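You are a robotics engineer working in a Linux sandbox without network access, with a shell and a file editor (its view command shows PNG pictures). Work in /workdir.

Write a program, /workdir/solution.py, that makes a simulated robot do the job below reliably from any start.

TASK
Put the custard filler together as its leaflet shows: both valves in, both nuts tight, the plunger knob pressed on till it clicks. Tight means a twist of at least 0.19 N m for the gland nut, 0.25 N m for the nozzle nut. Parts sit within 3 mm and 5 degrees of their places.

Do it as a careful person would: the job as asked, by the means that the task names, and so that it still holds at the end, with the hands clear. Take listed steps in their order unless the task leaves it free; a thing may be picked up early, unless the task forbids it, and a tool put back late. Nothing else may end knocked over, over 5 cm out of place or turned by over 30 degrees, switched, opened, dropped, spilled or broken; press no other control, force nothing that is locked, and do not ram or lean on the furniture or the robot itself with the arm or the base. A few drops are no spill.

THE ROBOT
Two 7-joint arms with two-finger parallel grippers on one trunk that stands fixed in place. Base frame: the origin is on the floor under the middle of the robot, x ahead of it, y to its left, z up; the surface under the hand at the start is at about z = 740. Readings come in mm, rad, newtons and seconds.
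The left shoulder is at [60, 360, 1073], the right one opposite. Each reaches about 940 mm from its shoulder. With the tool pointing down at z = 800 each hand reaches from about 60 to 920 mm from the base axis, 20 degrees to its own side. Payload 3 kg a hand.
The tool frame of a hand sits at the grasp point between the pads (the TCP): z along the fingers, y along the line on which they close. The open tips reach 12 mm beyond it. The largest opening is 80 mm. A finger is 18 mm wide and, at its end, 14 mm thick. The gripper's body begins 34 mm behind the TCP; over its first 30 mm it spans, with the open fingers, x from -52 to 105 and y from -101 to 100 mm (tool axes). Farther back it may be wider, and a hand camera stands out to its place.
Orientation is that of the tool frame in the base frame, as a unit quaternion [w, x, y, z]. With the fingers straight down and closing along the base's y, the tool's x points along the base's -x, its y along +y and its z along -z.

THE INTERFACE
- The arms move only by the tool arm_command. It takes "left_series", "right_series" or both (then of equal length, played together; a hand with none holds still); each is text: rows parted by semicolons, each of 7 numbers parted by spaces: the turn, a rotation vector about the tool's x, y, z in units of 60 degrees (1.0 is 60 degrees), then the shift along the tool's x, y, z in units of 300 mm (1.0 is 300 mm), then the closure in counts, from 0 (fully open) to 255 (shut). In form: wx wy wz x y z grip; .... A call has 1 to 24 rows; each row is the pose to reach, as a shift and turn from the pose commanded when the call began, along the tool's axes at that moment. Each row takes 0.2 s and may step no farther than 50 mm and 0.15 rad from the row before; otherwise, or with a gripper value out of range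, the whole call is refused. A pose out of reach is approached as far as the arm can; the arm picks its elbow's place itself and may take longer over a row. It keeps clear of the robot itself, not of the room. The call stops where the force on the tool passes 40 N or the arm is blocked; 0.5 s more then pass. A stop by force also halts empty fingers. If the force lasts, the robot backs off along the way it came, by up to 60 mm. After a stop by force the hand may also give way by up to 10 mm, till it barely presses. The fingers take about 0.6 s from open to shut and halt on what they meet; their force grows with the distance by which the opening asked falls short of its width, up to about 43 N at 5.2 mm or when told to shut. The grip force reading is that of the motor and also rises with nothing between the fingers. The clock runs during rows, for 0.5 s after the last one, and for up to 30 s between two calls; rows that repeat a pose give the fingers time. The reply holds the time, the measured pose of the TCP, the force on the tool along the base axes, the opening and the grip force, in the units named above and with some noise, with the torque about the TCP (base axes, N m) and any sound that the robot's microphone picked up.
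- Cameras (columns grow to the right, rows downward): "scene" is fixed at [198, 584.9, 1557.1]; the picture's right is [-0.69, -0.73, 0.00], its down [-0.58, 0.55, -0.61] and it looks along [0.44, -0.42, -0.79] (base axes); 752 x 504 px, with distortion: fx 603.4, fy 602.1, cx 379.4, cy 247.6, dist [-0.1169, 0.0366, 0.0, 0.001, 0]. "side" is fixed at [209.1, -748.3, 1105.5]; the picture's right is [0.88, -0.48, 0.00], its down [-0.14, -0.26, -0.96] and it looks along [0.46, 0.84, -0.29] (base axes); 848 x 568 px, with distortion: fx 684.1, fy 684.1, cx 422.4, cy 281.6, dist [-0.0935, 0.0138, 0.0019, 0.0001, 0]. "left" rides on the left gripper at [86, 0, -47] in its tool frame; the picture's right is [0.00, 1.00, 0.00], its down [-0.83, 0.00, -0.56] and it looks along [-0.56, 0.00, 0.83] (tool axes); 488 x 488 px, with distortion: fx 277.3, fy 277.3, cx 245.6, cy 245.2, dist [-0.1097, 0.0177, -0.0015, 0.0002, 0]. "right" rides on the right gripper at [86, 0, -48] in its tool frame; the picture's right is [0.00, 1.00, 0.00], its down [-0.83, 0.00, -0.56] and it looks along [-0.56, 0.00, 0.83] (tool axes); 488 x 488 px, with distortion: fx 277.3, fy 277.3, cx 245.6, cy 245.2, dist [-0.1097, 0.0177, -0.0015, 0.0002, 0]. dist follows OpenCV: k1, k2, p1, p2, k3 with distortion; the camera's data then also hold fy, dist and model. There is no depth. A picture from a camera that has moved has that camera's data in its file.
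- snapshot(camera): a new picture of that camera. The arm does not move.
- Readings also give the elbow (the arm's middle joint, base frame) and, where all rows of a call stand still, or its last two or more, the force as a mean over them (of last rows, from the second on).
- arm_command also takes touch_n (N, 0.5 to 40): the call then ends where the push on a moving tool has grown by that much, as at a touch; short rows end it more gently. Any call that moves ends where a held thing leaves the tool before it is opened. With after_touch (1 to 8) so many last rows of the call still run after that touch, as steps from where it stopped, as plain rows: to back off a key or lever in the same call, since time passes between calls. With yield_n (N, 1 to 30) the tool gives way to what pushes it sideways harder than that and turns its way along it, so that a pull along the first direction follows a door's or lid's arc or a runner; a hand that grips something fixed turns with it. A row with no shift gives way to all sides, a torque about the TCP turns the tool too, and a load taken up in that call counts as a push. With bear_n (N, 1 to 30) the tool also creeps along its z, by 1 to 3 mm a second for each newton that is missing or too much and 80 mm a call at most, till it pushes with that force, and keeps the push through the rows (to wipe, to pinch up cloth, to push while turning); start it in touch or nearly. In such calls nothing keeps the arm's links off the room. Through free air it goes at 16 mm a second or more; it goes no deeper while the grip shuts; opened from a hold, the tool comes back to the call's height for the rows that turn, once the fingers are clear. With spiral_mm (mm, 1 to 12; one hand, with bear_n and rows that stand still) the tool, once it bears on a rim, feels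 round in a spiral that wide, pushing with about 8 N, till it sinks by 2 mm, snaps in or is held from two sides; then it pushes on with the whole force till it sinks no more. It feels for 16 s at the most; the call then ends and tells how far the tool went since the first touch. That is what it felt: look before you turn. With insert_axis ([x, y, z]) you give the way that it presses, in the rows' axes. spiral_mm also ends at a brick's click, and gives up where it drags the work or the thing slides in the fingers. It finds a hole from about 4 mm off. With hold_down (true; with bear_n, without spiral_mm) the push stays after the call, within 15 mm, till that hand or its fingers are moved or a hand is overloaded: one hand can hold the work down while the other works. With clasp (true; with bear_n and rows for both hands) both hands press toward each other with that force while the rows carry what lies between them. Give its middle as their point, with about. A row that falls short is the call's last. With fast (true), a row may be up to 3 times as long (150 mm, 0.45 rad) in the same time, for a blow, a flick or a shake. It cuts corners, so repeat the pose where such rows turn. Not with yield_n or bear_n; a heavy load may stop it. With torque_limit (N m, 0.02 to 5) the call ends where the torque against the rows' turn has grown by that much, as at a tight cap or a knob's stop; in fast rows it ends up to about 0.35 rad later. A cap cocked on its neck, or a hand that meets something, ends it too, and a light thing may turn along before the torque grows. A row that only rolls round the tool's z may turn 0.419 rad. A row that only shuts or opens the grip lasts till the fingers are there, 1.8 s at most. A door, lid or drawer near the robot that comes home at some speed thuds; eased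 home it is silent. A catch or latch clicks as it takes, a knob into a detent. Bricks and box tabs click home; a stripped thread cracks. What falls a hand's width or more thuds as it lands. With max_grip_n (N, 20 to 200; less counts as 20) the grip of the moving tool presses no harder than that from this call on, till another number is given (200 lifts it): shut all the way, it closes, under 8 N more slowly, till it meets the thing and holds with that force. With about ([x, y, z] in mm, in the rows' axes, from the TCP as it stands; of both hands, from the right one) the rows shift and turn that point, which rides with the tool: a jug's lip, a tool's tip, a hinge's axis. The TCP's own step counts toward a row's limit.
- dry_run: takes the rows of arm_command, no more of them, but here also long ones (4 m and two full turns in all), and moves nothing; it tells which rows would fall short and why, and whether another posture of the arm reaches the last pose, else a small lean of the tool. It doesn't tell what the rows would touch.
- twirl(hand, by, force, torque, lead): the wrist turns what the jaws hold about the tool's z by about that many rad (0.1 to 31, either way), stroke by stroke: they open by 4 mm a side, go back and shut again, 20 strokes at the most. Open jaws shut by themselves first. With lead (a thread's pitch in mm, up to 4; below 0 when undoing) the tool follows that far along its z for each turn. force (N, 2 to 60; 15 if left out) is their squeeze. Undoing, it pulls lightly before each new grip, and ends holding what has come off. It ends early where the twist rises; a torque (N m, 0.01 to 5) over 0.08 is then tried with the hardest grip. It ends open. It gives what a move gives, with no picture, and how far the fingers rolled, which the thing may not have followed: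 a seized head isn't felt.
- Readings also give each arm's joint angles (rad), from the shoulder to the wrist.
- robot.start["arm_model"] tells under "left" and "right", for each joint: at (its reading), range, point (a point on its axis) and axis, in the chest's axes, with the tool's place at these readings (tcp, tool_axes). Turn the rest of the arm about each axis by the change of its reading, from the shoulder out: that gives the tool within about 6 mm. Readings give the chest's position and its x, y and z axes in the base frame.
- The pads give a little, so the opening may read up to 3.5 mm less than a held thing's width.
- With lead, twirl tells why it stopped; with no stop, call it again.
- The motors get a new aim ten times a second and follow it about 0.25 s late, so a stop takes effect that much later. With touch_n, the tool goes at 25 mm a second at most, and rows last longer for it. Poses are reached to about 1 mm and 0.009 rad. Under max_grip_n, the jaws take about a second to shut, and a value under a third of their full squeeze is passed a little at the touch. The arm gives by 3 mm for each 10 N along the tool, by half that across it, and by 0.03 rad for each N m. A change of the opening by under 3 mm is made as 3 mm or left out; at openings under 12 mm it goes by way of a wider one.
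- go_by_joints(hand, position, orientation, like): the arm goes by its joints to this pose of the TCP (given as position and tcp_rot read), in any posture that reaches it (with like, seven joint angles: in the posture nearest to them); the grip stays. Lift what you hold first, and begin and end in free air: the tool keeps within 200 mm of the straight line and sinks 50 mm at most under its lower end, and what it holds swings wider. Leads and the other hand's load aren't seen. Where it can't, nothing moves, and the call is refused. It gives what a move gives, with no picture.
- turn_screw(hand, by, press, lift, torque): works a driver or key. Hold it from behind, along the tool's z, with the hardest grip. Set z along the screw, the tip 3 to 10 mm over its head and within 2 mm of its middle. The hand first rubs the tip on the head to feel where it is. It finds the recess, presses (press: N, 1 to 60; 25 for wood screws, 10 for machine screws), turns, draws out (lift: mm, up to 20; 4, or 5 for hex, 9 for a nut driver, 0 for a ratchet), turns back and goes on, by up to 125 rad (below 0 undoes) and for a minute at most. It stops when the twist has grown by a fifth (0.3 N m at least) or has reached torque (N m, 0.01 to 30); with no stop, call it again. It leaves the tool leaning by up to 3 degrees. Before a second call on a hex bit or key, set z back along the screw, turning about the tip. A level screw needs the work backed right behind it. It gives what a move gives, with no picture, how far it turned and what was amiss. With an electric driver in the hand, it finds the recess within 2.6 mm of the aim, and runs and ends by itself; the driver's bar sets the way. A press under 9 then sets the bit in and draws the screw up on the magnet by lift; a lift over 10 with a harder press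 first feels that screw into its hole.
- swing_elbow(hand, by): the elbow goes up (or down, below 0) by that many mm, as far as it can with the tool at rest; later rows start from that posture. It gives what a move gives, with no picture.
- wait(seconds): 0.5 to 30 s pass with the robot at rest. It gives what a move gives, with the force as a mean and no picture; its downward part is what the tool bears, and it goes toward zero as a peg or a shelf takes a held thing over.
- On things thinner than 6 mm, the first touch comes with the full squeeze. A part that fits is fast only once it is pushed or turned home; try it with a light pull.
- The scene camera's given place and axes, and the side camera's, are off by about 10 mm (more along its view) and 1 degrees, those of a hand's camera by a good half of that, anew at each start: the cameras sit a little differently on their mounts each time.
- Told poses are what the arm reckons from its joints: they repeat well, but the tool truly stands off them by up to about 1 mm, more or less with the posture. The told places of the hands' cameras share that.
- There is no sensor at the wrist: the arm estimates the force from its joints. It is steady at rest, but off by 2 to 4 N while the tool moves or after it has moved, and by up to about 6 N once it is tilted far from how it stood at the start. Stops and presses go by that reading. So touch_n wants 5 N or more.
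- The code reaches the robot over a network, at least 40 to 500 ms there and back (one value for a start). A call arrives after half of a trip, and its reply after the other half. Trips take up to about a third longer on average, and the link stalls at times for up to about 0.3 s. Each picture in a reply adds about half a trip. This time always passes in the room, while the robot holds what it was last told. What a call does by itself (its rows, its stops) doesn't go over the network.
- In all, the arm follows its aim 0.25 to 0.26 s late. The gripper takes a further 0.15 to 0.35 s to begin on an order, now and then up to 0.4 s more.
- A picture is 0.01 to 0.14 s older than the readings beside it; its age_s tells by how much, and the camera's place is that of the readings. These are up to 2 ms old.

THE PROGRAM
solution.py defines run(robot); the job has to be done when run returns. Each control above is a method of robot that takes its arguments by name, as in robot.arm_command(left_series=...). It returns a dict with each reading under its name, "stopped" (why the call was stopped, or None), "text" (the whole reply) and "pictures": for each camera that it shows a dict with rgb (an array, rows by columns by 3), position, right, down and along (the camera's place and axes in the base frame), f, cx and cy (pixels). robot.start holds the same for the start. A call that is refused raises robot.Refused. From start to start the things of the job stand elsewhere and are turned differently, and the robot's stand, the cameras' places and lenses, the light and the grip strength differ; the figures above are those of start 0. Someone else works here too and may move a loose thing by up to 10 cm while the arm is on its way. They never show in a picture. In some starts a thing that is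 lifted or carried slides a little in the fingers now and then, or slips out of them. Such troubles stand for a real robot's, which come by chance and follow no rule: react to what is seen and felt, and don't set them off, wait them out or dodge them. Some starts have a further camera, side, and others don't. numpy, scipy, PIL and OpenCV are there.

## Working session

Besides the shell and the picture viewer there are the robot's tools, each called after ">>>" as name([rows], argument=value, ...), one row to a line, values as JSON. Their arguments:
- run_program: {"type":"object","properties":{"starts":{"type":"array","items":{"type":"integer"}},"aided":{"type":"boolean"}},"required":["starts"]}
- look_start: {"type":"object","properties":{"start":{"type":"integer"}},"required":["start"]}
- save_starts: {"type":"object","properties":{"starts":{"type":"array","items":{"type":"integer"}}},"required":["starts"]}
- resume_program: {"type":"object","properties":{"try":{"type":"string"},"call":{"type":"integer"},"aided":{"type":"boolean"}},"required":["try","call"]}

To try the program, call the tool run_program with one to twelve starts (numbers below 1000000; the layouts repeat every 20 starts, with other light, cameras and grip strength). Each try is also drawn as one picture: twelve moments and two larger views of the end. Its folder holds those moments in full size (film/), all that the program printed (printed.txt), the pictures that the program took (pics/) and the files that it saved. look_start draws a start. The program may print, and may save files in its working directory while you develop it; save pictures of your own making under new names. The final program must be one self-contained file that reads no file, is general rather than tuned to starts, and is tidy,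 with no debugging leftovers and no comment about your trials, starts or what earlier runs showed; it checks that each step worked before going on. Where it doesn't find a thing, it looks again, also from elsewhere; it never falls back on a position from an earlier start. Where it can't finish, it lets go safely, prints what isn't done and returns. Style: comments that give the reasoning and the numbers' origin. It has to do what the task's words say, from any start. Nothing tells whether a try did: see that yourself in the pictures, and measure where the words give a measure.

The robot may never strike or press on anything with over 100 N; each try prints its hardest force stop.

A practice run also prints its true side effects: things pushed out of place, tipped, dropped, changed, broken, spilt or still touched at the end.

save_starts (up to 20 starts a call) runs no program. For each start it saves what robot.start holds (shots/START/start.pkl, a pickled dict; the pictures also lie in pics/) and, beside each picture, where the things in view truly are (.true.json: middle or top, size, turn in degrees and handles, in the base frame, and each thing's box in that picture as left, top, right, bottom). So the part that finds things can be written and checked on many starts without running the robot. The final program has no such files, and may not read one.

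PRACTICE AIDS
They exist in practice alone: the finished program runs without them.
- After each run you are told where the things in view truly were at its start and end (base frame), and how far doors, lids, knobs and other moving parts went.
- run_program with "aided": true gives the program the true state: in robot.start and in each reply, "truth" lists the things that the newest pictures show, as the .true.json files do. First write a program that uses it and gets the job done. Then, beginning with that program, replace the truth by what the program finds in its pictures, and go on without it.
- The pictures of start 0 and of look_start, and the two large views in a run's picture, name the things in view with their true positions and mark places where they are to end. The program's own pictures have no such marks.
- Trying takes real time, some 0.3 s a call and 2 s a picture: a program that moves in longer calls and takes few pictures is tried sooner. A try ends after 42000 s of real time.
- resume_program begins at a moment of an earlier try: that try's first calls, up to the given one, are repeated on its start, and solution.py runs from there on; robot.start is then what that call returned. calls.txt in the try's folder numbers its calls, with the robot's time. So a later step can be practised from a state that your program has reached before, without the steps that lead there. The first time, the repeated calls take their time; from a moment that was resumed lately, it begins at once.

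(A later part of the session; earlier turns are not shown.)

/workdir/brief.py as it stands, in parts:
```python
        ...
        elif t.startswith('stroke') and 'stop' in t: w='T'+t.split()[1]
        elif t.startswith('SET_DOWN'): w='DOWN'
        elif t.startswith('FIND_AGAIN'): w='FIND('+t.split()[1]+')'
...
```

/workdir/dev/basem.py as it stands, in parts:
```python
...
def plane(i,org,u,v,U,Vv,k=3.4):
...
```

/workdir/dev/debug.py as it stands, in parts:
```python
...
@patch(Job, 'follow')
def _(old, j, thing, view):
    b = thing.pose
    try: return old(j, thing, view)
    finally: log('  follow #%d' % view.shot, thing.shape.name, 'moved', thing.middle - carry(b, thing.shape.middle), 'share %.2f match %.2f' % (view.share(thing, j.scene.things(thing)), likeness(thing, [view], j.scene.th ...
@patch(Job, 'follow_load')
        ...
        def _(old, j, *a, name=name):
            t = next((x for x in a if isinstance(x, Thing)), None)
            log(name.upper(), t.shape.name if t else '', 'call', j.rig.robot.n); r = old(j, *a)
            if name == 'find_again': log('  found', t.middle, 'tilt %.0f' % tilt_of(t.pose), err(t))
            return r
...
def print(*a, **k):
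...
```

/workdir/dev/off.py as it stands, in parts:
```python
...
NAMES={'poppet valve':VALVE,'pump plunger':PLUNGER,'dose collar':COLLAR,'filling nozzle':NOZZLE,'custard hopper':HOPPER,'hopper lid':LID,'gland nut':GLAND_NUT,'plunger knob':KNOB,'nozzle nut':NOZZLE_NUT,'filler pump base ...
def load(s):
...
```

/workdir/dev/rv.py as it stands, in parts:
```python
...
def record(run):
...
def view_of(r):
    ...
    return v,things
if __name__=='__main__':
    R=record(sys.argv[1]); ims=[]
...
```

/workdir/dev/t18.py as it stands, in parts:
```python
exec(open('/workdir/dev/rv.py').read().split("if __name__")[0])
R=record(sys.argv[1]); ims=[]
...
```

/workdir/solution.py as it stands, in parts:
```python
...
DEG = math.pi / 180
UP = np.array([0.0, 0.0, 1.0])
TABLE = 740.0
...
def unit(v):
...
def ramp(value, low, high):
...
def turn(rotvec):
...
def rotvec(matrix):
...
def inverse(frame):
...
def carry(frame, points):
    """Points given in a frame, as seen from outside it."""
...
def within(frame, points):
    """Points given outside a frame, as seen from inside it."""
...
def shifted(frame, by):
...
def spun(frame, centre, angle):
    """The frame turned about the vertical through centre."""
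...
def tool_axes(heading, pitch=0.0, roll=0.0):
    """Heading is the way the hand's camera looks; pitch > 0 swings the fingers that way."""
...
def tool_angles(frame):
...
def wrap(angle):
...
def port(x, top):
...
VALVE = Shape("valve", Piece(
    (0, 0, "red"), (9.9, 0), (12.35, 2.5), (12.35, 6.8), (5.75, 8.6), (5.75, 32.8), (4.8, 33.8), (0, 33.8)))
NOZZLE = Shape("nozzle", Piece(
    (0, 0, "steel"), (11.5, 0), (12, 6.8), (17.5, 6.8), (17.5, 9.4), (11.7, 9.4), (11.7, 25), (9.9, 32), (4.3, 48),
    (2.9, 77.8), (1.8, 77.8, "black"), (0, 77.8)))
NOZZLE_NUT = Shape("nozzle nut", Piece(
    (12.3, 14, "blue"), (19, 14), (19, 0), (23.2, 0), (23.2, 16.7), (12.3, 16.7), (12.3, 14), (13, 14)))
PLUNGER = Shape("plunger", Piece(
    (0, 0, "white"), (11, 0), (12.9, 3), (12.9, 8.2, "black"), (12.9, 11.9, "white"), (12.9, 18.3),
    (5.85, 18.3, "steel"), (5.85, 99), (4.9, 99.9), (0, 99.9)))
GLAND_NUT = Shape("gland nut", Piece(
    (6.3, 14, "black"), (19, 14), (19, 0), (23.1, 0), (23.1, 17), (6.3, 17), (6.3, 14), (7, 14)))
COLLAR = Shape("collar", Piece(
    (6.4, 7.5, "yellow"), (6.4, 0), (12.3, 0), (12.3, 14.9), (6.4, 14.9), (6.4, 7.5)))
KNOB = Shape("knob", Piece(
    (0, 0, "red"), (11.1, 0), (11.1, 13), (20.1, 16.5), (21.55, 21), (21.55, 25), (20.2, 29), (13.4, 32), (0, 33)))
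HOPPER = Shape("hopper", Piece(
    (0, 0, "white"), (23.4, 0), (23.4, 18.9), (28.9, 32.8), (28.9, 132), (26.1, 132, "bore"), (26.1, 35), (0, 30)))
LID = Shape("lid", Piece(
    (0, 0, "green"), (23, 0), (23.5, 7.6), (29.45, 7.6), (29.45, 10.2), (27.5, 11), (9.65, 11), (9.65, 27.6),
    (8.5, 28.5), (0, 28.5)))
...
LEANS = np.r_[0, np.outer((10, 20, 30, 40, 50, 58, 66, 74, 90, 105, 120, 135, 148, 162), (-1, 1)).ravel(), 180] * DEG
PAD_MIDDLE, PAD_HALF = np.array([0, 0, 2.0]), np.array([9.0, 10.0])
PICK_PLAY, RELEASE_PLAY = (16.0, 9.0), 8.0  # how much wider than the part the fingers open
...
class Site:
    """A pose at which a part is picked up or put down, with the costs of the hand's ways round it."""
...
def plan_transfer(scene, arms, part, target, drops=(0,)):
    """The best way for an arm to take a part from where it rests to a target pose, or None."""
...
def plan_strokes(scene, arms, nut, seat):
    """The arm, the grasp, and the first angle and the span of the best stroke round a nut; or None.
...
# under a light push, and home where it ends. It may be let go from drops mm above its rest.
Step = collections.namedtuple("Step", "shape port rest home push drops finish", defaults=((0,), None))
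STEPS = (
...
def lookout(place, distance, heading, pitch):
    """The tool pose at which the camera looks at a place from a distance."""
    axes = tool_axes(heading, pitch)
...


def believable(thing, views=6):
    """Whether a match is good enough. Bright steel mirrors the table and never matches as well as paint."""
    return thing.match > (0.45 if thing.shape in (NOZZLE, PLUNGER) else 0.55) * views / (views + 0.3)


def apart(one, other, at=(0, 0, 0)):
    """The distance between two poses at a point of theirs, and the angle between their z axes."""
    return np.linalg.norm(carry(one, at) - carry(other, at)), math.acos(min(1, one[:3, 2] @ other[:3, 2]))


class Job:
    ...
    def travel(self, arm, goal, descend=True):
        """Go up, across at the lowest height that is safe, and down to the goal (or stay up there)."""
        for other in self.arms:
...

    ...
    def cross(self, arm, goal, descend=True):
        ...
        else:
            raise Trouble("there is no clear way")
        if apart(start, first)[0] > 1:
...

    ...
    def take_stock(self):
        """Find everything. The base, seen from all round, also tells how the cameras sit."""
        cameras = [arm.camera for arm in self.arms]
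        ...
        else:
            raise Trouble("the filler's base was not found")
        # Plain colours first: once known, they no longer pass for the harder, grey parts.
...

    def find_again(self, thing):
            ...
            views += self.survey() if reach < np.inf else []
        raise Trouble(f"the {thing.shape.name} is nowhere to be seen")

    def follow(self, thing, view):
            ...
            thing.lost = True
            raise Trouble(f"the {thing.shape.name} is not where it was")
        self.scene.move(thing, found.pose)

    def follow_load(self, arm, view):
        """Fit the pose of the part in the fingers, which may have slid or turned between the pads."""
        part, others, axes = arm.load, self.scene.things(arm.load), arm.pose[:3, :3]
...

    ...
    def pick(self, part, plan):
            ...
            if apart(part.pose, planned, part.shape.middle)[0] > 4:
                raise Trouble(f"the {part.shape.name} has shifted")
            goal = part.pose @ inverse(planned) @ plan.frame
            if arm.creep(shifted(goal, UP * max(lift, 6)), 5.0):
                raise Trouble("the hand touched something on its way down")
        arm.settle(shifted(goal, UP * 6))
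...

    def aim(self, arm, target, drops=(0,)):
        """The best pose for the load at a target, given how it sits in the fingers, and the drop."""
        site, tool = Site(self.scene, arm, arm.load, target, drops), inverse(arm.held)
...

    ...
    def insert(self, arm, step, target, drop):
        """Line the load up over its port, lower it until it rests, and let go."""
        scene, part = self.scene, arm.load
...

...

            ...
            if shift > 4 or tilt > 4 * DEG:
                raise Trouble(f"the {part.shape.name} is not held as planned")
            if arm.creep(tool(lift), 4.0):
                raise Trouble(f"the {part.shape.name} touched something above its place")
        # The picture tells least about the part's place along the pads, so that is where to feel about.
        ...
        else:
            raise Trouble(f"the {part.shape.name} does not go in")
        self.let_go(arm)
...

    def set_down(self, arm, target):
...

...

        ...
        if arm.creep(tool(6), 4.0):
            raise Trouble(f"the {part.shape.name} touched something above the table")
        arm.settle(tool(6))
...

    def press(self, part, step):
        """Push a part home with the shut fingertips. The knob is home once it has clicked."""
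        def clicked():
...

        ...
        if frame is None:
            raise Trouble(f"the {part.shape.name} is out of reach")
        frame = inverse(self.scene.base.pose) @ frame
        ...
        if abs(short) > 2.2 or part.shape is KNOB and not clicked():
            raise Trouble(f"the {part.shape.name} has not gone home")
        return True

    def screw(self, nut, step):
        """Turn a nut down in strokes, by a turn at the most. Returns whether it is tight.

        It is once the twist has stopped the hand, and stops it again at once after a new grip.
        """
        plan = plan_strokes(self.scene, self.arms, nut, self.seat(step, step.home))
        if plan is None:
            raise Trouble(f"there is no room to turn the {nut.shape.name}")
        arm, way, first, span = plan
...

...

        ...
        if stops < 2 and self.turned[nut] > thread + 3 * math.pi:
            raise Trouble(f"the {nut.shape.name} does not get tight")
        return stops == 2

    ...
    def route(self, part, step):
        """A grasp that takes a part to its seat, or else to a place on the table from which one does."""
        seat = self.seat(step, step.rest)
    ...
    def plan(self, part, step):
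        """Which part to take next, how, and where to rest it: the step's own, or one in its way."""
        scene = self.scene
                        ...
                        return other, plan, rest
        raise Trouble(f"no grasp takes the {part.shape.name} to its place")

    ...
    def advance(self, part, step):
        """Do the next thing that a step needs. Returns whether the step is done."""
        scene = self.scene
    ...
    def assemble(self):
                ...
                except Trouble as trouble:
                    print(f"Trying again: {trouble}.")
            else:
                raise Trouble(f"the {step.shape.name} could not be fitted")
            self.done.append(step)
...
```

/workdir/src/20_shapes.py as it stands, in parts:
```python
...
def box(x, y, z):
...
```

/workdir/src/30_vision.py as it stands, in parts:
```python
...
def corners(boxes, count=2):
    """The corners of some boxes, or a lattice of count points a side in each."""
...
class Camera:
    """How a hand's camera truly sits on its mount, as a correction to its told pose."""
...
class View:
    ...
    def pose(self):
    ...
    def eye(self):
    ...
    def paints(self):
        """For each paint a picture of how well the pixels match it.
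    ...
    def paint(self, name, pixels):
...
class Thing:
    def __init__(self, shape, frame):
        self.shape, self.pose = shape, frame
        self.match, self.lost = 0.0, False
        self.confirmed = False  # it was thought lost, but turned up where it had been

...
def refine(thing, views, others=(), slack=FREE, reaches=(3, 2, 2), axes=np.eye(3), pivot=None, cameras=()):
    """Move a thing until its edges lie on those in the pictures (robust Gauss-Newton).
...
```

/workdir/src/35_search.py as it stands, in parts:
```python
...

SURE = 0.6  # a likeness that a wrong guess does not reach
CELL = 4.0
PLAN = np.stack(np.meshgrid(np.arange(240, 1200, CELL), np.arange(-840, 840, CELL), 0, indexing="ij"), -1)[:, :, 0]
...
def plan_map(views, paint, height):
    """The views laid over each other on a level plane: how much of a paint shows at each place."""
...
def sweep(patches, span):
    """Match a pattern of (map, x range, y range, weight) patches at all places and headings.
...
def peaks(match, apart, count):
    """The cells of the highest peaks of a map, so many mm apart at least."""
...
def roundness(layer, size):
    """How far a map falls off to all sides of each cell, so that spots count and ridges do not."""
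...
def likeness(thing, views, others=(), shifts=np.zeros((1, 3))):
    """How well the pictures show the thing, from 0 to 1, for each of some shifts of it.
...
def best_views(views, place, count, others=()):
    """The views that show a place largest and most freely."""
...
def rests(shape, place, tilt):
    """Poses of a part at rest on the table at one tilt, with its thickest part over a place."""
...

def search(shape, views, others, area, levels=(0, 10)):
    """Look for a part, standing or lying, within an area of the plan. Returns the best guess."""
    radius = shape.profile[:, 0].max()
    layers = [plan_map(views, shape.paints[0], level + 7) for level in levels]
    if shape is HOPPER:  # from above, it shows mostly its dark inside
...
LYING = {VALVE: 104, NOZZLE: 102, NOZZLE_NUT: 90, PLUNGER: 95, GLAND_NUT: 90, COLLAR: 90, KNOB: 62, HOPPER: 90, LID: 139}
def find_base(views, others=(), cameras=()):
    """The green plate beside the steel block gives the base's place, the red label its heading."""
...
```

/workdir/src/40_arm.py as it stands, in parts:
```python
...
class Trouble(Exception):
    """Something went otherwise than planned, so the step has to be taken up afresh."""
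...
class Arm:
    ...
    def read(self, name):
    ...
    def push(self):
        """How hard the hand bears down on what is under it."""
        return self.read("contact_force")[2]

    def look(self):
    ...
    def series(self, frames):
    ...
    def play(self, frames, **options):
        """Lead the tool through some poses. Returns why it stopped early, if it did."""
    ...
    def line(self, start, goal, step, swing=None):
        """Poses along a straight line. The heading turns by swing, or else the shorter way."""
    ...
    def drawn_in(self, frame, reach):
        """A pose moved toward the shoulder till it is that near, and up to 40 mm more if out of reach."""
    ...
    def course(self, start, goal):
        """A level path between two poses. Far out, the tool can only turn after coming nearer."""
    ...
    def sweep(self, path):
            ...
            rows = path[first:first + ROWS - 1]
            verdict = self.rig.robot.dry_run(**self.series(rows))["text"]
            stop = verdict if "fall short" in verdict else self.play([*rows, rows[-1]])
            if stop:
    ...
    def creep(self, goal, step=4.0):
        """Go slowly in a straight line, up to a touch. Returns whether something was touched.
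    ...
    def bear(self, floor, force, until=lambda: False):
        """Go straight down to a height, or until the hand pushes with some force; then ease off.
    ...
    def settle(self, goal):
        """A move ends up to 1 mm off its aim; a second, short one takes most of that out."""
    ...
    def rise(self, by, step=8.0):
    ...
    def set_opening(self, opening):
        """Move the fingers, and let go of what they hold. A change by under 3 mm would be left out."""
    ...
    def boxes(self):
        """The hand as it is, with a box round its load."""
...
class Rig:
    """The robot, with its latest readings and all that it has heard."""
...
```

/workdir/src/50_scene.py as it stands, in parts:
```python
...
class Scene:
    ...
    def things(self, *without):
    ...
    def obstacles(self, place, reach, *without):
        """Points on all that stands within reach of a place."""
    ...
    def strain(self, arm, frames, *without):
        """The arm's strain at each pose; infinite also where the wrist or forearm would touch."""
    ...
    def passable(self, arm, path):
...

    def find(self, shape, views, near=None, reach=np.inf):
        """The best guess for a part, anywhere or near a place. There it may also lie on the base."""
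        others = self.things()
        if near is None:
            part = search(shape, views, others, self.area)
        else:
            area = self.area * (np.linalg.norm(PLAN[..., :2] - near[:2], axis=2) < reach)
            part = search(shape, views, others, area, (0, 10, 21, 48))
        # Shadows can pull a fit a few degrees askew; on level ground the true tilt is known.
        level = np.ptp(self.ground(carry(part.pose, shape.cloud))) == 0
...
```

```bash
cd /workdir && python - <<'E'
def sub(path, old, new):
    s=open(path).read(); assert s.count(old)==1,(path,old,s.count(old)); open(path,'w').write(s.replace(old,new))
sub('src/30_vision.py','''    def __init__(self, shape, frame):
        self.shape, self.pose = shape, frame
        self.match, self.lost = 0.0, False
''','''    def __init__(self, shape, frame, match=0.0):
        self.shape, self.pose, self.match = shape, frame, match
        self.lost = False
''')
sub('src/50_scene.py','''    def find(self, shape, views, near=None, reach=np.inf):
        """The best guess for a part, anywhere or near a place. There it may also lie on the base."""
        others = self.things()
        if near is None:
            part = search(shape, views, others, self.area)
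        else:
            area = self.area * (np.linalg.norm(PLAN[..., :2] - near[:2], axis=2) < reach)
            part = search(shape, views, others, area, (0, 10, 21, 48))
''','''    def find(self, shape, views, levels, area=1):
        """The best guess for a part that rests at one of some heights above the table."""
        others = self.things()
        part = search(shape, views, others, self.area * area, levels)
''')
sub('src/35_search.py',"def search(shape, views, others, area, levels=(0, 10)):","def search(shape, views, others, area, levels):")
P='src/40_arm.py'
sub(P,'''            verdict = self.rig.robot.dry_run(**self.series(rows))["text"]
''','''            verdict = self.rig.robot.dry_run(**self.series(rows))["text"].splitlines()[0]
''') if False else None
E
cat > src/60_job.py <<'E'


# ---------------------------------------------------------------- the job

INLET, BARREL, OUTLET = -82.0, 0.0, 82.0  # along the base
THREAD_LEAD = 2.0

# The leaflet's steps. A part goes in at a port. Heights are those of its foot above the table: rest
# is where it stops under its push (N), and home where it ends after its finish. Where the fingers
# have no room, it may be let go from one of the drops above its rest.
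Step = collections.namedtuple("Step", "shape port rest home push drops finish", defaults=((0,), None))
STEPS = (
    Step(VALVE, INLET, 48.3, 48.3, 20, (0, 3, 6, 9), "press"),
    Step(VALVE, OUTLET, 48.3, 48.3, 20, (0, 3, 6, 9), "press"),
    Step(NOZZLE, OUTLET, 63.6, 63.6, 10),
    Step(NOZZLE_NUT, OUTLET, 66.5, 60.5, 8, (0, 3, 6, 9), "screw"),
    Step(PLUNGER, BARREL, 48.3, 48.3, 12, (0, 4, 8)),
    Step(GLAND_NUT, BARREL, 107.4, 101.5, 8, (0, 3), "screw"),
    Step(COLLAR, BARREL, 118.5, 118.5, 8, (0, 3, 6)),
    Step(KNOB, BARREL, 134.7, 133.7, 10, (0,), "press"),
    Step(HOPPER, INLET, 49.7, 49.7, 18),
    Step(LID, INLET, 174.5, 174.5, 16))
# How far above its rest a part may stop and still be in its port, rather than on the rim.
PROUD = collections.defaultdict(lambda: 2.5, {VALVE: 18, KNOB: 5})
# Where to try next, along and across the pads, after landing on a rim. The ports leave about 1.5 mm of play.
ASIDES = np.array([(0, 0), (2.2, 0), (-2.2, 0), (0, 1.8), (0, -1.8), (4, 0), (-4, 0)])
TWIST = 0.42  # N m; the larger twist asked for is 0.25, and the reading is off by up to 0.15

# Camera places (x, y to the arm's side), headings (to that side) and pitches that cover the table.
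SURVEY = ((560, 500, -90, -25), (720, 400, -150, -25), (600, 280, -90, -25), (690, 90, -130, -25),
          (480, 100, -40, -20), (480, 330, 0, -10))
SURVEY_HEIGHT = 1100.0  # the fingertips then pass over the leaflet, the tallest thing
CAMERA_PLACE, CAMERA_LOOK = np.array([86, 0, -47.0]), unit([-0.563, 0, 0.826])  # in the tool frame
LAID_OUT, FALLEN = (0, 10), (0, 10, 21, 48)  # parts rest on table or board; fallen ones also on the base
MOST_MOVES, MOST_REPEATS = 60, 9  # for one step, and of one kind of trouble in it


def lookout(place, distance, heading, pitch):
    """The tool pose at which the camera looks at a place from a distance."""
    axes = tool_axes(heading, pitch)
    return pose(place - axes @ (CAMERA_PLACE + distance * CAMERA_LOOK), axes)


def believable(thing, views=6):
    """Whether a match is good enough. Bright steel mirrors the table and never matches as well as paint."""
    return thing.match > (0.45 if thing.shape in (NOZZLE, PLUNGER) else 0.55) * views / (views + 0.3)


def apart(one, other, at=(0, 0, 0)):
    """The distance between two poses at a point of theirs, and the angle between their z axes."""
    return np.linalg.norm(carry(one, at) - carry(other, at)), math.acos(min(1, one[:3, 2] @ other[:3, 2]))


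class Job:
    def __init__(self, robot):
        self.rig, self.scene = Rig(robot), None
        self.arms = self.rig.arms
        self.done = {}  # the part that each finished step has used
        self.set_aside = []
        self.rest = None  # where the part in hand is to be put down, if not in its seat
        self.turned = collections.defaultdict(float)  # how far each nut has been screwed on

    def note(self, *words):  # dev
        pass  # dev
    # dev
    def seat(self, step, height):
        return self.scene.base.pose @ pose((step.port, 0, height))

    # ---- getting about

    def travel(self, arm, goal, descend=True):
        """Go up, across at the lowest height that is safe, and down to the goal (or stay up there)."""
        for other in self.arms:
            if other is not arm and not other.parked:
                self.park(other)
        arm.parked = False
        self.cross(arm, goal, descend)

    def park(self, arm):
        self.cross(arm, pose((470, 540 * arm.sign, 1070), tool_axes(0)))
        arm.parked = True

    def cross(self, arm, goal, descend=True):
        start = arm.aim = arm.pose
        for height in np.arange(max(start[2, 3], goal[2, 3]), 1160, 10):
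            first, last = (arm.drawn_in(shifted(frame, UP * (height - frame[2, 3])), np.inf) for frame in (start, goal))
            across = arm.course(first, last)
            if self.scene is None or self.scene.passable(arm, np.array([first, *across])):
                break
        else:
            raise Trouble("there is no clear way")
        if apart(start, first)[0] > 1:
            arm.sweep(arm.line(start, first, 20))
        arm.sweep(across)
        if descend and apart(last, goal)[0] > 1:
            arm.sweep(arm.line(last, goal, 20))

    # ---- looking

    def survey(self):
        views = []
        for arm in self.arms:
            for x, y, heading, pitch in SURVEY:
                place = np.array([x, y * arm.sign, SURVEY_HEIGHT])
                with contextlib.suppress(Trouble):
                    self.travel(arm, lookout(place, 0, heading * arm.sign * DEG, pitch * DEG))
                views.append(arm.look())
        return views

    def look_round(self, place, distance, arms=None):
        """About three views of a place, from well apart and from above all that may stand there."""
        frames = np.array([lookout(place, distance + back, heading * DEG, pitch * DEG) for back in (0, 50)
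                           for heading in range(0, 360, 15) for pitch in (3, -12, -25)])
        headings, heights, views = tool_angles(frames)[:, 0], frames[:, 2, 3] - TABLE, []
        for arm in arms or sorted(self.arms, key=lambda arm: arm.parked - arm.sign * place[1] / 150):
            gaps = self.scene.gaps(frames, arm.boxes(), self.scene.obstacles(place, np.inf))
            costs = self.scene.strain(arm, frames) + np.where((gaps > 25) & (heights > 195), heights / 100, np.inf)
            while len(views) < 3 and np.isfinite(costs.min()):
                frame, between = frames[costs.argmin()], np.abs(wrap(headings - headings[costs.argmin()]))
                costs += np.where(between < 25 * DEG, np.inf, 3 * ramp(between, 110 * DEG, 25 * DEG))
                with contextlib.suppress(Trouble):
                    self.travel(arm, frame)
                    views.append(arm.look())
            if len(views) > 1:
                break
        return views

    def take_stock(self):
        """Find everything. The base, seen from all round, also tells how the cameras sit."""
        cameras = [arm.camera for arm in self.arms]
        for _ in range(3):
            for camera in cameras:
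                camera.mount = np.eye(4)
            views = self.survey()
            self.scene = Scene(views, cameras)
            for arm in reversed(self.arms):
                views += self.look_round(self.scene.base.middle, 235, [arm])
            self.scene = Scene(views, cameras)
            if believable(self.scene.base):
                break
        else:
            raise Trouble("the filler's base was not found")
        # Plain colours first: once known, they no longer pass for the harder, grey parts.
        for shape in (LID, KNOB, NOZZLE_NUT, COLLAR, VALVE, VALVE, HOPPER, GLAND_NUT, PLUNGER, NOZZLE):
            part = self.hunt(shape, views, LAID_OUT)
            part.lost = not believable(part)
            self.scene.parts.append(part)

    def hunt(self, shape, views, levels):
        """Search the whole table for a part. A doubtful find gets a closer look, which adds to the views."""
        visited = []
        while True:
            part = self.scene.find(shape, views, levels)
            self.note("hunt", shape.name, part.middle, round(part.match, 2)) if part.match < SURE or visited else 0  # dev
            seen = any(np.linalg.norm(part.middle - place) < 60 for place in visited)
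            if seen or len(visited) == 4 or not 0 < part.match < SURE:
                return part
            visited.append(part.middle)
            views += self.look_round(part.middle, 250)

    def find_again(self, thing, step=None):
        """Look for a thing round its last place, then all over the table; with a step, also in its seat."""
        scene, place = self.scene, np.r_[thing.middle[:2], TABLE + 20]
        thing.lost = True
        if thing in scene.mounted:
            scene.mounted.remove(thing)
        views = self.look_round(place, 270)
        for everywhere in (False, True):
            if everywhere:
                views += self.survey() + self.look_round(scene.base.middle, 235)
            if thing is scene.base:
                found = find_base(views, scene.things(*scene.mounted))
            elif step and self.seated(thing, step, views, home=not step.finish):
                found = Thing(thing.shape, self.seat(step, step.rest), match=1.0)
                scene.mounted.append(thing)
            elif everywhere:
                found = self.hunt(thing.shape, views, FALLEN)
            else:
                found = scene.find(thing.shape, views, FALLEN, np.linalg.norm((PLAN - place)[..., :2], axis=2) < 200)
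            self.note("guess", found.middle, round(found.match, 2))  # dev
            if believable(found, min(len(views), 6)):
                thing.lost, thing.confirmed = False, np.linalg.norm(found.middle - thing.middle) < 3
                scene.move(thing, found.pose)
                return
        raise Trouble(f"the {thing.shape.name} is nowhere to be seen")

    def seated(self, part, step, views, home=True):
        """Whether the pictures show a part at home, or at least so far in that it can be brought home."""
        others, seat = self.scene.things(part), self.seat(step, step.home)
        views = best_views(views, carry(seat, UP * (part.shape.height + 16)), 4, others)
        found, lifts = Thing(part.shape, seat), np.outer(np.arange(30), UP)
        match = likeness(found, views, others, lifts) - 0.002 * lifts[:, 2]
        found.pose = shifted(seat, lifts[match.argmax()])
        refine(found, views, others, (0.3, 0.3, 1, 0.01, 0.01, 0.01))
        off = within(seat, found.middle) - part.shape.middle
        if home:
            near = np.linalg.norm(off) < 3 and found.tilt < 5 * DEG
        else:
            near = np.linalg.norm(off[:2]) < 4 and off[2] < step.rest - step.home + PROUD[part.shape] + 1.5
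        self.note("seated", part.shape.name, off, "tilt %.1f match %.2f" % (found.tilt / DEG, likeness(found, views, others)[0]), [v.shot for v in views])  # dev
        return near and likeness(found, views, others)[0] > 0.25

    def follow(self, thing, *views):
        """Fit a resting thing afresh in new pictures; it is lost if they do not bear it out."""
        others = self.scene.things(thing)
        share = sum(view.share(thing, others) for view in views)
        if share < 0.25:
            return
        shifts = np.array(list(itertools.product(*[np.arange(-21, 22, 1.5)] * 2, [0])))
        match = likeness(thing, views, others, shifts) - 0.005 * np.linalg.norm(shifts, axis=1)
        shift, slack = shifts[match.argmax()], (3, 3, 0.05, 0.0005, 0.0005, 0.05)
        if thing is not self.scene.base:  # a small thing's distance shows poorly, so that is kept
            sight = unit(thing.middle - views[0].eye)
            shift, slack = shift - sight * (shift @ sight), (0.15, 0.15, 0.15, 0.001, 0.001, 0.003)
        found = Thing(thing.shape, shifted(thing.pose, shift))
        refine(found, views, others, slack, (4, 3, 2, 2))
        # Bare wood gives a likeness of 0; glare can bring a true one down to 0.3.
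        if np.linalg.norm(shift) < 5 and likeness(found, views, others)[0] > 0.24 * share / (share + 0.3):
            self.scene.move(thing, found.pose)
        elif not thing.confirmed:
            thing.lost = True
            raise Trouble(f"the {thing.shape.name} is not where it was")

    def follow_load(self, arm, view):
        """Fit the pose of the part in the fingers, which may have slid or turned between the pads."""
        part, others, axes = arm.load, self.scene.things(arm.load), arm.pose[:3, :3]
        pivot = UP * within(arm.held, PAD_MIDDLE)[2]
        steady = Thing(part.shape, part.pose)
        refine(steady, [view], others, (0.2, 0.1, 0.1, 0.002, 0.004, 0.002), (3, 2, 2), axes, pivot)
        guesses = []
        shifts = np.array(list(itertools.product(range(-6, 7, 2), [0], range(-6, 15, 2)))) @ axes.T
        for tilt in np.arange(-20, 21, 5) * DEG:
            guess = Thing(part.shape, arm.pose @ pose(PAD_MIDDLE, turn((0, tilt, 0))) @ pose(-PAD_MIDDLE) @ arm.held)
            match = likeness(guess, [view], others, shifts)
            guesses.append((match.max(), shifted(guess.pose, shifts[match.argmax()])))
        slid = [Thing(part.shape, frame) for _, frame in sorted(guesses, key=lambda guess: -guess[0])[:2]]
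        for guess in slid:
            refine(guess, [view], others, (3, 0.1, 3, 0.002, 0.1, 0.002), (5, 3, 2, 2), axes, pivot)
        for guess in (steady, *slid):
            guess.match = likeness(guess, [view], others)[0]
        # One picture tells depth poorly, so a slide is believed only if it fits clearly better.
        margin = 0.04 if arm.misses else 0.07
        best = max(steady, *slid, key=lambda guess: guess.match + margin * (guess is steady))
        self.note('hyp', *[round(g.match, 2) for g in (steady, *slid)]) if max(g.match for g in slid) > steady.match + 0.02 else 0  # dev
        part.pose, part.match, arm.held = best.pose, best.match, inverse(arm.pose) @ best.pose

    def inspect(self, steps):
        """Those of some steps (each with its part) whose part the pictures do not show at home."""
        middle = np.mean([carry(self.seat(step, step.home), step.shape.middle) for step in steps], axis=0)
        views = self.look_round(middle, 200 if len(steps) == 1 else 270)
        self.follow(self.scene.base, *views)
        return [step for step, part in steps.items() if not self.seated(part, step, views)]

    # ---- handling

    def pick(self, part, plan):
        arm, planned = plan.arm, part.pose
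        self.travel(arm, shifted(plan.frame, UP * 85), descend=False)
        arm.set_opening(plan.opening)
        for lift in (35, 6):
            self.follow(part, arm.look())
            if apart(part.pose, planned, part.shape.middle)[0] > 4:
                raise Trouble(f"the {part.shape.name} has shifted")
            goal = part.pose @ inverse(planned) @ plan.frame
            if arm.creep(shifted(goal, UP * lift), 5.0):
                part.lost = True
                raise Trouble("the hand touched something on its way down")
        arm.settle(shifted(goal, UP * 6))
        if arm.creep(goal, 1.5):
            arm.rise(1.5)
        arm.set_opening(0)
        part.confirmed = False
        if not -5 < arm.width - plan.grasp.width < 2:
            part.lost = True
            arm.set_opening(plan.opening)
            raise Trouble(f"the fingers did not get hold of the {part.shape.name}")
        # The pads centre the part between them and set its axis in their plane.
        held = inverse(arm.pose) @ goal @ inverse(plan.grasp.pose)
        arm.held = shifted(inverse(plan.grasp.pose), (held[:3, 3] - inverse(plan.grasp.pose)[:3, 3]) * (1, 0, 1))
        arm.load, arm.load_width, arm.misses = part, arm.width, 0

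    def aim(self, arm, target, drops=(0,)):
        """The best pose for the load at a target, given how it sits in the fingers, and the drop."""
        site, tool = Site(self.scene, arm, arm.load, target, drops), inverse(arm.held)
        _, frame, drop = site.best(tool, arm.load_width + RELEASE_PLAY + 1, site.strains([tool])[0])
        return None if frame is None else (frame @ arm.held, drop)

    def let_go(self, arm):
        part = arm.load
        arm.set_opening(arm.load_width + RELEASE_PLAY + 1)
        arm.rise(max(55, part.pose[2, 3] + part.shape.height + 30 - arm.pose[2, 3]))

    def insert(self, arm, step, target, drop):
        """Line the load up over its port, lower it until it rests, and let go."""
        scene, part = self.scene, arm.load
        target = inverse(scene.base.pose) @ target
        entry = scene.obstacles(self.seat(step, 0)[:3, 3], 31, part)[:, 2].max() - TABLE - step.rest
        along = unit(np.cross(UP, (scene.base.pose @ target @ inverse(arm.held))[:3, 1]))
        aside = ASIDES[arm.misses] @ [along, np.cross(UP, along)]

        def tool(lift):
            return shifted(scene.base.pose @ target @ inverse(arm.held), aside + UP * lift)

        self.travel(arm, tool(entry + 35), descend=False)
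        planned = tool(0)
        for lift in (entry + 12, entry + 4):
            view = arm.look()
            self.follow(scene.base, view)
            self.follow_load(arm, view)
            shift, tilt = apart(tool(0), planned)
            if shift > 4 or tilt > 4 * DEG:
                raise Trouble(f"the {part.shape.name} is not held as planned")
            if arm.creep(tool(lift), 4.0):
                arm.misses += 1
                raise Trouble(f"the {part.shape.name} touched something above its place")
        arm.settle(tool(entry + 4))
        short = arm.bear(tool(drop or -3)[2, 3], step.push) - tool(0)[2, 3]
        self.note("short", round(short - drop, 1), "drop", drop, "aside", arm.misses)  # dev
        if short > max(PROUD[part.shape], drop + 2.5):
            arm.misses += 1
            arm.rise(tool(entry + 12)[2, 3] - arm.aim[2, 3], 4)
            raise Trouble(f"the {part.shape.name} does not go in")
        self.let_go(arm)
        part.pose = self.seat(step, step.rest)
        scene.mounted.append(part)

    def set_down(self, arm):
        """Put the load down on the table: where it was planned to rest, or else wherever it can."""
        part, planned, self.rest = arm.load, [self.rest] * (self.rest is not None), None
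        aims = (self.aim(arm, rest) for rest in itertools.chain(planned, self.resting_places(part)))
        target, _ = next(filter(None, aims), (None, None))
        if target is None:
            raise Trouble(f"there is nowhere to put the {part.shape.name}")

        def tool(lift):
            return shifted(target, UP * lift) @ inverse(arm.held)

        self.travel(arm, tool(40), descend=False)
        self.follow_load(arm, arm.look())
        if arm.creep(tool(6), 4.0):
            raise Trouble(f"the {part.shape.name} touched something above the table")
        arm.settle(tool(6))
        arm.bear(tool(-2)[2, 3], 5)
        self.let_go(arm)
        part.lost = True

    def press(self, part, step):
        """Push a part home with the shut fingertips. The knob is home once it has clicked."""
        def clicked():
            return part.shape is KNOB and any("snap" in sound or "click" in sound for sound in self.rig.sounds)

        tools = []
        for lean in LEANS[np.abs(LEANS) < 35 * DEG]:
            axes = tool_axes(0, lean)
            tools.append(pose(UP * part.shape.height - axes @ (9 * np.sign(lean), 0, 12.1), axes))
        options = []
        for arm in self.arms:
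            site = Site(self.scene, arm, part, self.seat(step, step.home))
            for rank, (tool, strains) in enumerate(zip(tools, site.strains(tools))):
                cost, frame, _ = site.best(tool, 0, strains)
                options.append((cost + 0.3 * rank + arm.parked, arm, frame))
        _, arm, frame = min(options, key=lambda option: option[0])
        if frame is None:
            raise Trouble(f"the {part.shape.name} is out of reach")
        frame = inverse(self.scene.base.pose) @ frame
        self.travel(arm, shifted(self.scene.base.pose @ frame, UP * 45), descend=False)
        self.follow(self.scene.base, arm.look())
        arm.set_opening(0)
        frame = self.scene.base.pose @ frame
        if not arm.creep(shifted(frame, UP * 8), 4.0):
            arm.settle(shifted(frame, UP * 8))
        short = arm.bear(frame[2, 3] - 4, 36 if part.shape is KNOB else 30, clicked) - frame[2, 3]
        self.note("pressed", round(short, 1), self.rig.sounds)  # dev
        arm.rise(60)
        if abs(short) > 3 or part.shape is KNOB and not clicked():
            part.lost = True
            raise Trouble(f"the {part.shape.name} has not gone home")
        return True

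    def screw(self, nut, step):
        """Turn a nut down in strokes, by a turn at the most. Returns whether it is tight.

        It is once the twist has stopped the hand, and stops it again at once after a new grip.
        Well before the thread's end, it takes more stops in a row to rule out a wrong reading.
        """
        plan = plan_strokes(self.scene, self.arms, nut, self.seat(step, step.home))
        if plan is None:
            raise Trouble(f"there is no room to turn the {nut.shape.name}")
        arm, way, first, span = plan
        opening, pause = way.width + RELEASE_PLAY, self.turned[nut] + 2 * math.pi
        thread = (step.rest - step.home) / THREAD_LEAD * 2 * math.pi

        def tool(angle, sink=0.0):
            left = max(0, thread - self.turned[nut] - angle) * THREAD_LEAD / (2 * math.pi)
            return self.seat(step, step.home + left - sink) @ pose(axes=turn(UP * (first - angle))) @ way.pose

        self.travel(arm, shifted(tool(0), UP * 60), descend=False)
        arm.set_opening(opening)
        self.follow(self.scene.base, arm.look())
        if arm.creep(tool(0)):
            nut.lost = True
            raise Trouble("the hand touched something on its way down")
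        stops, tight = 0, False
        while not tight and (stops or self.turned[nut] < pause):
            arm.settle(tool(0))
            arm.set_opening(0)
            before, width = arm.pose, arm.width
            if abs(width - way.width) > 3:
                nut.lost = True
                arm.set_opening(opening)
                raise Trouble(f"the fingers did not get hold of the {nut.shape.name}")
            # Slowly near the thread's end: the stop comes late, and the base turns along till then.
            angles = [0.0]
            while angles[-1] < span:
                near = self.turned[nut] + angles[-1] > thread - 0.4
                angles.append(min(span, angles[-1] + (0.035 if near else 0.12)))
            stop = arm.play([tool(angle, 0.5) for angle in (*angles[1:], span)], torque_limit=TWIST)
            angle = -rotvec(arm.pose[:3, :3] @ before[:3, :3].T)[2]
            self.note("stroke", round((self.turned[nut] + angle) / DEG), round(angle / DEG), "stop" if stop else "", width, arm.read("contact_force"), arm.read("torque")[2])  # dev
            arm.set_opening(opening)
            self.turned[nut] += angle
            stops = (stops + 1 if angle < 15 * DEG else 1) if stop else 0
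            tight = stops >= (2 if self.turned[nut] > thread - 0.5 else 4)
            if not tight:
                back = np.linspace(angle, 0, math.ceil(abs(angle) / 0.11) + 1)[1:]
                arm.play([spun(tool(0), self.seat(step, 0)[:3, 3], -k) for k in (*back, 0)])
        arm.rise(70)
        nut.pose = tool(0) @ inverse(way.pose)
        if not tight and self.turned[nut] > thread + 3 * math.pi:
            raise Trouble(f"the {nut.shape.name} does not get tight")
        return tight

    # ---- planning the moves

    def route(self, part, step):
        """A grasp that takes a part to its seat, or else to a place on the table from which one does."""
        seat = self.seat(step, step.rest)
        plan = plan_transfer(self.scene, self.arms, part, seat, step.drops)
        if plan:
            return plan, None
        for rest in self.resting_places(part) if self.in_reach(part) else ():
            plan = plan_transfer(self.scene, self.arms, part, rest)
            with self.scene.supposing(part, rest):
                if plan and plan_transfer(self.scene, self.arms, part, seat, step.drops):
                    return plan, rest
        return None

    def in_reach(self, part):
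        return plan_transfer(self.scene, self.arms, part, part.pose) is not None

    def plan(self, part, step):
        """Which part to take next, how, and where to rest it: the step's own, or one in its way."""
        scene = self.scene
        route = self.route(part, step)
        if route:
            return part, *route
        loose = [other for other in scene.things(part, *scene.mounted) if other in scene.parts]
        for other in sorted(loose, key=lambda other: np.linalg.norm(other.middle - part.middle) - other.shape.height):
            with scene.supposing(other, shifted(other.pose, -UP * 500)):
                if not self.in_reach(part):
                    continue
            for rest in self.resting_places(other, (0,)):
                plan = plan_transfer(scene, self.arms, other, rest)
                with scene.supposing(other, rest):
                    if plan and self.route(part, step):
                        return other, plan, rest
        part.lost = True
        raise Trouble(f"no grasp takes the {part.shape.name} to its place")

    def resting_places(self, part, tilts=None):
        spots = self.scene.free_spots(np.array([580, 0.3 * part.middle[1]]))
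        for tilt, spot in itertools.product(tilts or (0, LYING[part.shape]), spots):
            for heading in (90, -90, 45, -45, 0) if tilt else (0,):
                axes = turn(UP * heading * DEG) @ turn([0, tilt * DEG, 0])
                middle = (axes @ part.shape.middle) * (1, 1, 0)
                yield pose(spot - middle - UP * (part.shape.hull @ axes[2]).min(), axes)

    # ---- the steps

    def advance(self, part, step):
        """Do the next thing that a step needs. Returns whether the step is done."""
        scene, arm = self.scene, next((arm for arm in self.arms if arm.load), None)
        if scene.base.lost:
            if arm:  # the hands have to be free for looking
                self.set_down(arm)
            self.find_again(scene.base)
        elif arm:
            wanted = arm.load is part and self.rest is None and arm.misses < len(ASIDES)
            aim = wanted and self.aim(arm, self.seat(step, step.rest), step.drops)
            if aim:
                self.insert(arm, step, *aim)
            else:
                self.set_down(arm)
        elif part.lost:
            self.find_again(part, step)
        elif part not in scene.mounted:
            while self.set_aside:
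                self.find_again(self.set_aside.pop())
            taken, plan, self.rest = self.plan(part, step)
            self.set_aside += [taken] * (taken is not part)
            self.pick(taken, plan)
        elif not step.finish or getattr(self, step.finish)(part, step):
            part.pose = self.seat(step, step.home)
            if not self.inspect({step: part}):
                return True
            part.lost = True
            raise Trouble(f"the {part.shape.name} does not sit in its place")
        return False

    def assemble(self):
        self.take_stock()
        for step in STEPS:
            # Of the two valves, each port takes the one on its own side.
            side = self.seat(step, 0)[1, 3] - self.scene.base.pose[1, 3]
            part = max((p for p in self.scene.parts if p.shape is step.shape and p not in self.scene.mounted),
                       key=lambda p: side * p.middle[1])
            troubles = collections.Counter()
            for _ in range(MOST_MOVES):
                try:
                    if self.advance(part, step):
                        break
                except (Trouble, self.rig.robot.Refused) as trouble:
                    troubles[str(trouble)] += 1
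                    if troubles[str(trouble)] > MOST_REPEATS:
                        raise
                    print(f"Trying again: {trouble}.")
            else:
                raise Trouble(f"the {step.shape.name} could not be fitted")
            self.done[step] = part
        # Valves and plunger are covered by now; they were seen at home after their own steps.
        in_sight = {step: part for step, part in self.done.items() if step.shape not in (VALVE, PLUNGER)}
        for step in self.inspect(in_sight):
            del self.done[step]

    def withdraw(self):
        """Put down what a hand still holds, and take both hands away."""
        for arm in sorted(self.arms, key=lambda arm: arm.parked):
            for _ in range(3):
                with contextlib.suppress(Trouble, self.rig.robot.Refused):
                    if arm.load:
                        self.set_down(arm)
                    if not arm.parked:
                        self.park(arm)


def run(robot):
    job = Job(robot)
    try:
        job.assemble()
    except (Trouble, robot.Refused) as trouble:
        print(f"Giving up: {trouble}.")
    job.withdraw()
    left = [step.shape.name for step in STEPS if step not in job.done]
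    print(f"Not done: {', '.join(left)}." if left else "The custard filler is put together.")
E
cat > mk.sh <<'E'
#!/bin/sh
cd /workdir; cat src/*.py dev/debug.py $@ > solution.py
E
python - <<'E'
p='/workdir/dev/debug.py'; s=open(p).read()
s=s.replace('''def _(old, j, thing, view):
    b = thing.pose
    try: return old(j, thing, view)
''','''def _(old, j, thing, *views):
    b = thing.pose; view = views[0]
    try: return old(j, thing, *views)
''')
s=s.replace("r = old(j, *a)\n            if name == 'find_again'","r = old(j, *a)\n            if name == 'find_again'")
open(p,'w').write(s)
p='/workdir/brief.py'; s=open(p).read()
s=s.replace("        elif t.startswith('SET_DOWN')","""        elif t.startswith('seated'):
            m=re.match(r'seated (.*) \\[(.*?)\\] tilt (\\S+) match (\\S+)',t); d=sum(float(x)**2 for x in m[2].split())**.5
            w=f'<{m[1]} {d:.1f} {m[3]}d {m[4]}>' if d>1.7 or float(m[3])>2.5 or float(m[4])<.36 else None
        elif t.startswith('hunt'): w='hunt:'+t.split()[1][:3]+t.split()[-1]
        elif t.startswith('SET_DOWN')""")
open(p,'w').write(s)
E
export OPENBLAS_NUM_THREADS=1; ./mk.sh; cat > dev/t20.py <<'E'
# offline stock-taking on recorded first views
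exec(open('/workdir/dev/rv.py').read().split("if __name__")[0])
def views_of(run):
    if run.isdigit(): cams,views,T=load(int(run)); return list(cams.values()),views,T
    R=record(run)[:18]; cams={'left':Camera(),'right':Camera()}; views=[]; T=[]
    for r in R:
        v,_=view_of(r); v.camera=cams[r['side']]; views.append(v)
        T+=[t for t in r['truth'] if 'size' in t and 'centre' in t]
    return list(cams.values()),views,T
if __name__=='__main__':
  for run in sys.argv[1:]:
    cams,views,T=views_of(run); t0=time.process_time(); sc=Scene(views,cams); out=[]
    for sh in (LID,KNOB,NOZZLE_NUT,COLLAR,VALVE,VALVE,HOPPER,GLAND_NUT,PLUNGER,NOZZLE):
        th=sc.find(sh,views,LAID_OUT); sc.parts.append(th); c=[t for t in T if NAMES.get(t['name']) is sh]
        if not c: out.append(f'{sh.name}?'); continue
        t=min(c,key=lambda t:np.linalg.norm(th.middle-t['centre'])); e=np.linalg.norm(th.middle-t['centre']); dt=abs(th.tilt/DEG-t['tilt'])
        if sh is COLLAR: dt=min(dt,abs(180-th.tilt/DEG-t['tilt']))
        if th.match<.62 or e>2.2 or dt>2: out.append(f"{sh.name} {th.match:.2f}/{e:.1f}/{dt:.0f}d"+('!!!' if e>4 or dt>8 else ''))
    print(run,' '.join(out),'t %.0f'%(time.process_time()-t0),flush=True)
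E
(python dev/t20.py 025_start200 025_start214 025_start201 100 101 102 103 104 105 106 107 108 > /tmp/a.txt 2>&1 &  python dev/t20.py 109 110 111 112 113 114 115 116 117 118 119 > /tmp/b.txt 2>&1; wait); cat /tmp/a.txt /tmp/b.txt
```

```text
025_start200 plunger 0.42/530.0/84d!!! nozzle 0.57/1.5/0d t 59
025_start214 valve 0.57/2.9/5d nozzle 0.53/0.6/0d t 36
025_start201 knob 0.83/2.3/0d nozzle nut 0.86/2.6/0d collar 0.78/2.5/0d nozzle 0.53/2.0/0d t 38
100 plunger 0.60/0.3/0d t 38
101 nozzle nut 0.87/2.5/0d collar 0.82/2.3/0d nozzle 0.55/1.9/0d t 37
102 plunger 0.59/0.9/0d t 36
103 nozzle 0.61/1.3/0d t 12
104 plunger 0.61/0.2/0d t 12
105 lid 0.83/0.5/3d gland nut 0.59/1.2/0d nozzle 0.60/0.2/0d t 38
106 nozzle 0.56/0.8/0d t 38
107 knob 0.85/2.3/0d nozzle nut 0.87/2.4/0d collar 0.83/0.6/2d plunger 0.57/0.7/0d nozzle 0.56/2.2/0d t 59
108 plunger 0.61/2.5/0d nozzle 0.55/1.2/0d t 34
109 nozzle 0.53/0.8/0d t 41
110 nozzle 0.54/1.0/0d t 33
111 nozzle 0.60/1.4/0d t 32
112 plunger 0.50/2.1/2d nozzle 0.57/1.0/0d t 53
113 nozzle 0.54/1.5/0d t 31
114 nozzle 0.59/1.4/0d t 36
115 nozzle 0.58/1.3/0d t 37
116 nozzle 0.54/0.7/0d t 40
117 nozzle 0.62/0.8/0d t 12
118 nozzle 0.57/1.2/0d t 38
119 plunger 0.59/0.2/0d nozzle 0.59/1.0/0d t 57
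```

```bash
cd /workdir && export OPENBLAS_NUM_THREADS=1 && cat > dev/t21.py <<'E'
exec(open('/workdir/dev/t20.py').read().split("if __name__=='__main__':\n  for")[0])
for run in sys.argv[1:]:
    cams,views,T=views_of(run); sc=Scene(views,cams); out=[]
    t=[t for t in T if NAMES.get(t['name']) is PLUNGER][0]
    th=None
    for f in rests(PLUNGER,np.zeros(3),t['tilt']):
        g=Thing(PLUNGER,f); g.pose=shifted(f,t['centre']-g.middle); near=best_views(views,g.middle,6); g.match=likeness(g,near,(),corners(box(*[(-2,2)]*3),3)).max()
        if th is None or g.match>th.match: th=g
    near=best_views(views,th.middle,6); refine(th,near,(),(8,8,4,.2,.2,.2),(5,4,3,3,2,2))
    head=carry(th.pose,PLUNGER.thickest)
    for paint,hs in (('white',(7,17)),('white',(7,17,27)),('white',(15,25)),('steel',(15,25)),('bore',(15,25)),('bore',(17,27))):
        blobs=np.max([roundness(plan_map(views,paint,h),0.75*12.9/CELL) for h in hs],axis=0)*sc.area
        S=[PLAN[c] for c in peaks(blobs,25,40)]; d=[np.abs(s-head)[:2].max() for s in S]; k=int(np.argmin(d)); out.append(f'{k:2d}/{d[k]:3.0f}')
    ms=[]
    old=PLUNGER.paints.copy()
    for p in ('white','bore','steel'):
        PLUNGER.paints=np.where(old=='white',p,old); ms.append('%.2f'%likeness(th,near)[0])
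    PLUNGER.paints=old
    print(run[-4:],t['tilt'],*out,*ms,flush=True)
E
(python dev/t21.py 025_start200 025_start214 025_start201 025_start17 025_start19 025_start202 100 101 102 103 104 105 106  > /tmp/a.txt 2>&1 &  python dev/t21.py 107 108 109 110 111 112 113 114 115 116 117 118 119 > /tmp/b.txt 2>&1; wait); cat /tmp/a.txt /tmp/b.txt
```

```text
t200 0 28/ 10  2/  4  2/  2 20/  8  5/  2  5/  4 0.51 0.51 0.48
t214 0  2/  3  2/  3  1/  2  1/  2  1/  2  1/  2 0.70 0.70 0.69
t201 95  0/  7  0/  7  0/  7  1/  7  0/  7  0/  7 0.77 0.77 0.76
rt17 0  0/  4  0/  4  0/  1  1/  1  0/  1  0/  1 0.67 0.67 0.63
rt19 0  0/  3  0/  4  0/  1  0/  1  0/  1  0/  1 0.59 0.60 0.58
t202 0  0/  3  0/  5  0/  2  3/  2  0/  2  0/  2 0.62 0.63 0.58
100 0  2/  4  1/  1  1/  1 18/  4  2/  4  1/  4 0.60 0.61 0.56
101 95  0/  7  0/  6  0/  6  1/  3  0/  3  0/  3 0.79 0.80 0.79
102 0  1/  6  0/  2  0/  2  4/  2  0/  2  0/  2 0.59 0.60 0.57
103 0  0/  4  0/  4  0/  0  0/  0  0/  0  0/  0 0.64 0.65 0.64
104 0  1/  2  1/  2  1/ 10  1/  2  1/  2  1/  6 0.61 0.63 0.62
105 0  0/  5  0/  5  0/  2  0/  2  0/  2  0/  5 0.72 0.72 0.73
106 0  0/  3  0/  3  0/  6  1/  3  0/  2  0/  3 0.66 0.67 0.63
107 0  1/  3  1/  3  0/  2  4/  5  2/  2  2/  5 0.57 0.59 0.56
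108 0  1/  5  1/  5  1/  3  2/  1  1/  1  1/  5 0.61 0.62 0.59
109 80  0/  3  0/  3  0/  3  1/  3  0/  3  0/  3 0.71 0.72 0.70
110 0  0/  5  0/  5  0/  1  0/  1  0/  1  0/  4 0.69 0.71 0.69
111 0  0/  3  0/  1  0/  1  1/  1  1/  1  1/  3 0.63 0.63 0.58
112 97  0/  2  0/  2  0/  2  1/  2  0/  2  0/  2 0.51 0.51 0.53
113 0  0/  2  0/  2  0/  2  0/  2  0/  2  0/  2 0.65 0.65 0.64
114 0  1/  3  2/  3  2/  3  1/  2  2/  2  2/  2 0.69 0.70 0.68
115 0  0/  2  0/  2  0/  2  0/  2  0/  2  0/  2 0.72 0.73 0.73
116 95  0/  6  0/  6  0/  6  1/  6  1/  6  1/  6 0.73 0.72 0.70
117 0  1/  6  0/  2  0/  2  4/  2  0/  2  0/  2 0.65 0.66 0.61
118 0  0/  1  0/  1  0/  1  0/  1  0/  1  0/  1 0.70 0.71 0.68
119 0  0/  5  0/  3  0/  3  0/  1  0/  1  0/  1 0.56 0.59 0.57
```

```bash
cd /workdir && export OPENBLAS_NUM_THREADS=1 && python - <<'E'
def sub(path, old, new):
    s=open(path).read(); assert s.count(old)==1,(path,old,s.count(old)); open(path,'w').write(s.replace(old,new))
sub('src/35_search.py',"layers = [plan_map(views, shape.paints[0], level + 7) for level in levels]","layers = [plan_map(views, shape.paints[0], level + 7) for level in (*levels, levels[-1] + 10)]")
sub('src/35_search.py',"SURE = 0.6  #","SURE = 0.58  #")
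E
(python dev/t20.py 025_start200 025_start214 025_start17 100 101 102 103 104 105 106 107 108 > /tmp/a.txt 2>&1 &  python dev/t20.py 109 110 111 112 113 114 115 116 117 118 119 > /tmp/b.txt 2>&1; wait); cat /tmp/a.txt /tmp/b.txt | grep -c . ; grep '!!!\|Error' /tmp/a.txt /tmp/b.txt; head -2 /tmp/a.txt; ./mk.sh
```

```text
23
025_start200 plunger 0.51/2.5/0d nozzle 0.57/1.5/0d t 63
025_start214 valve 0.57/2.9/5d nozzle 0.53/0.6/0d t 41
```

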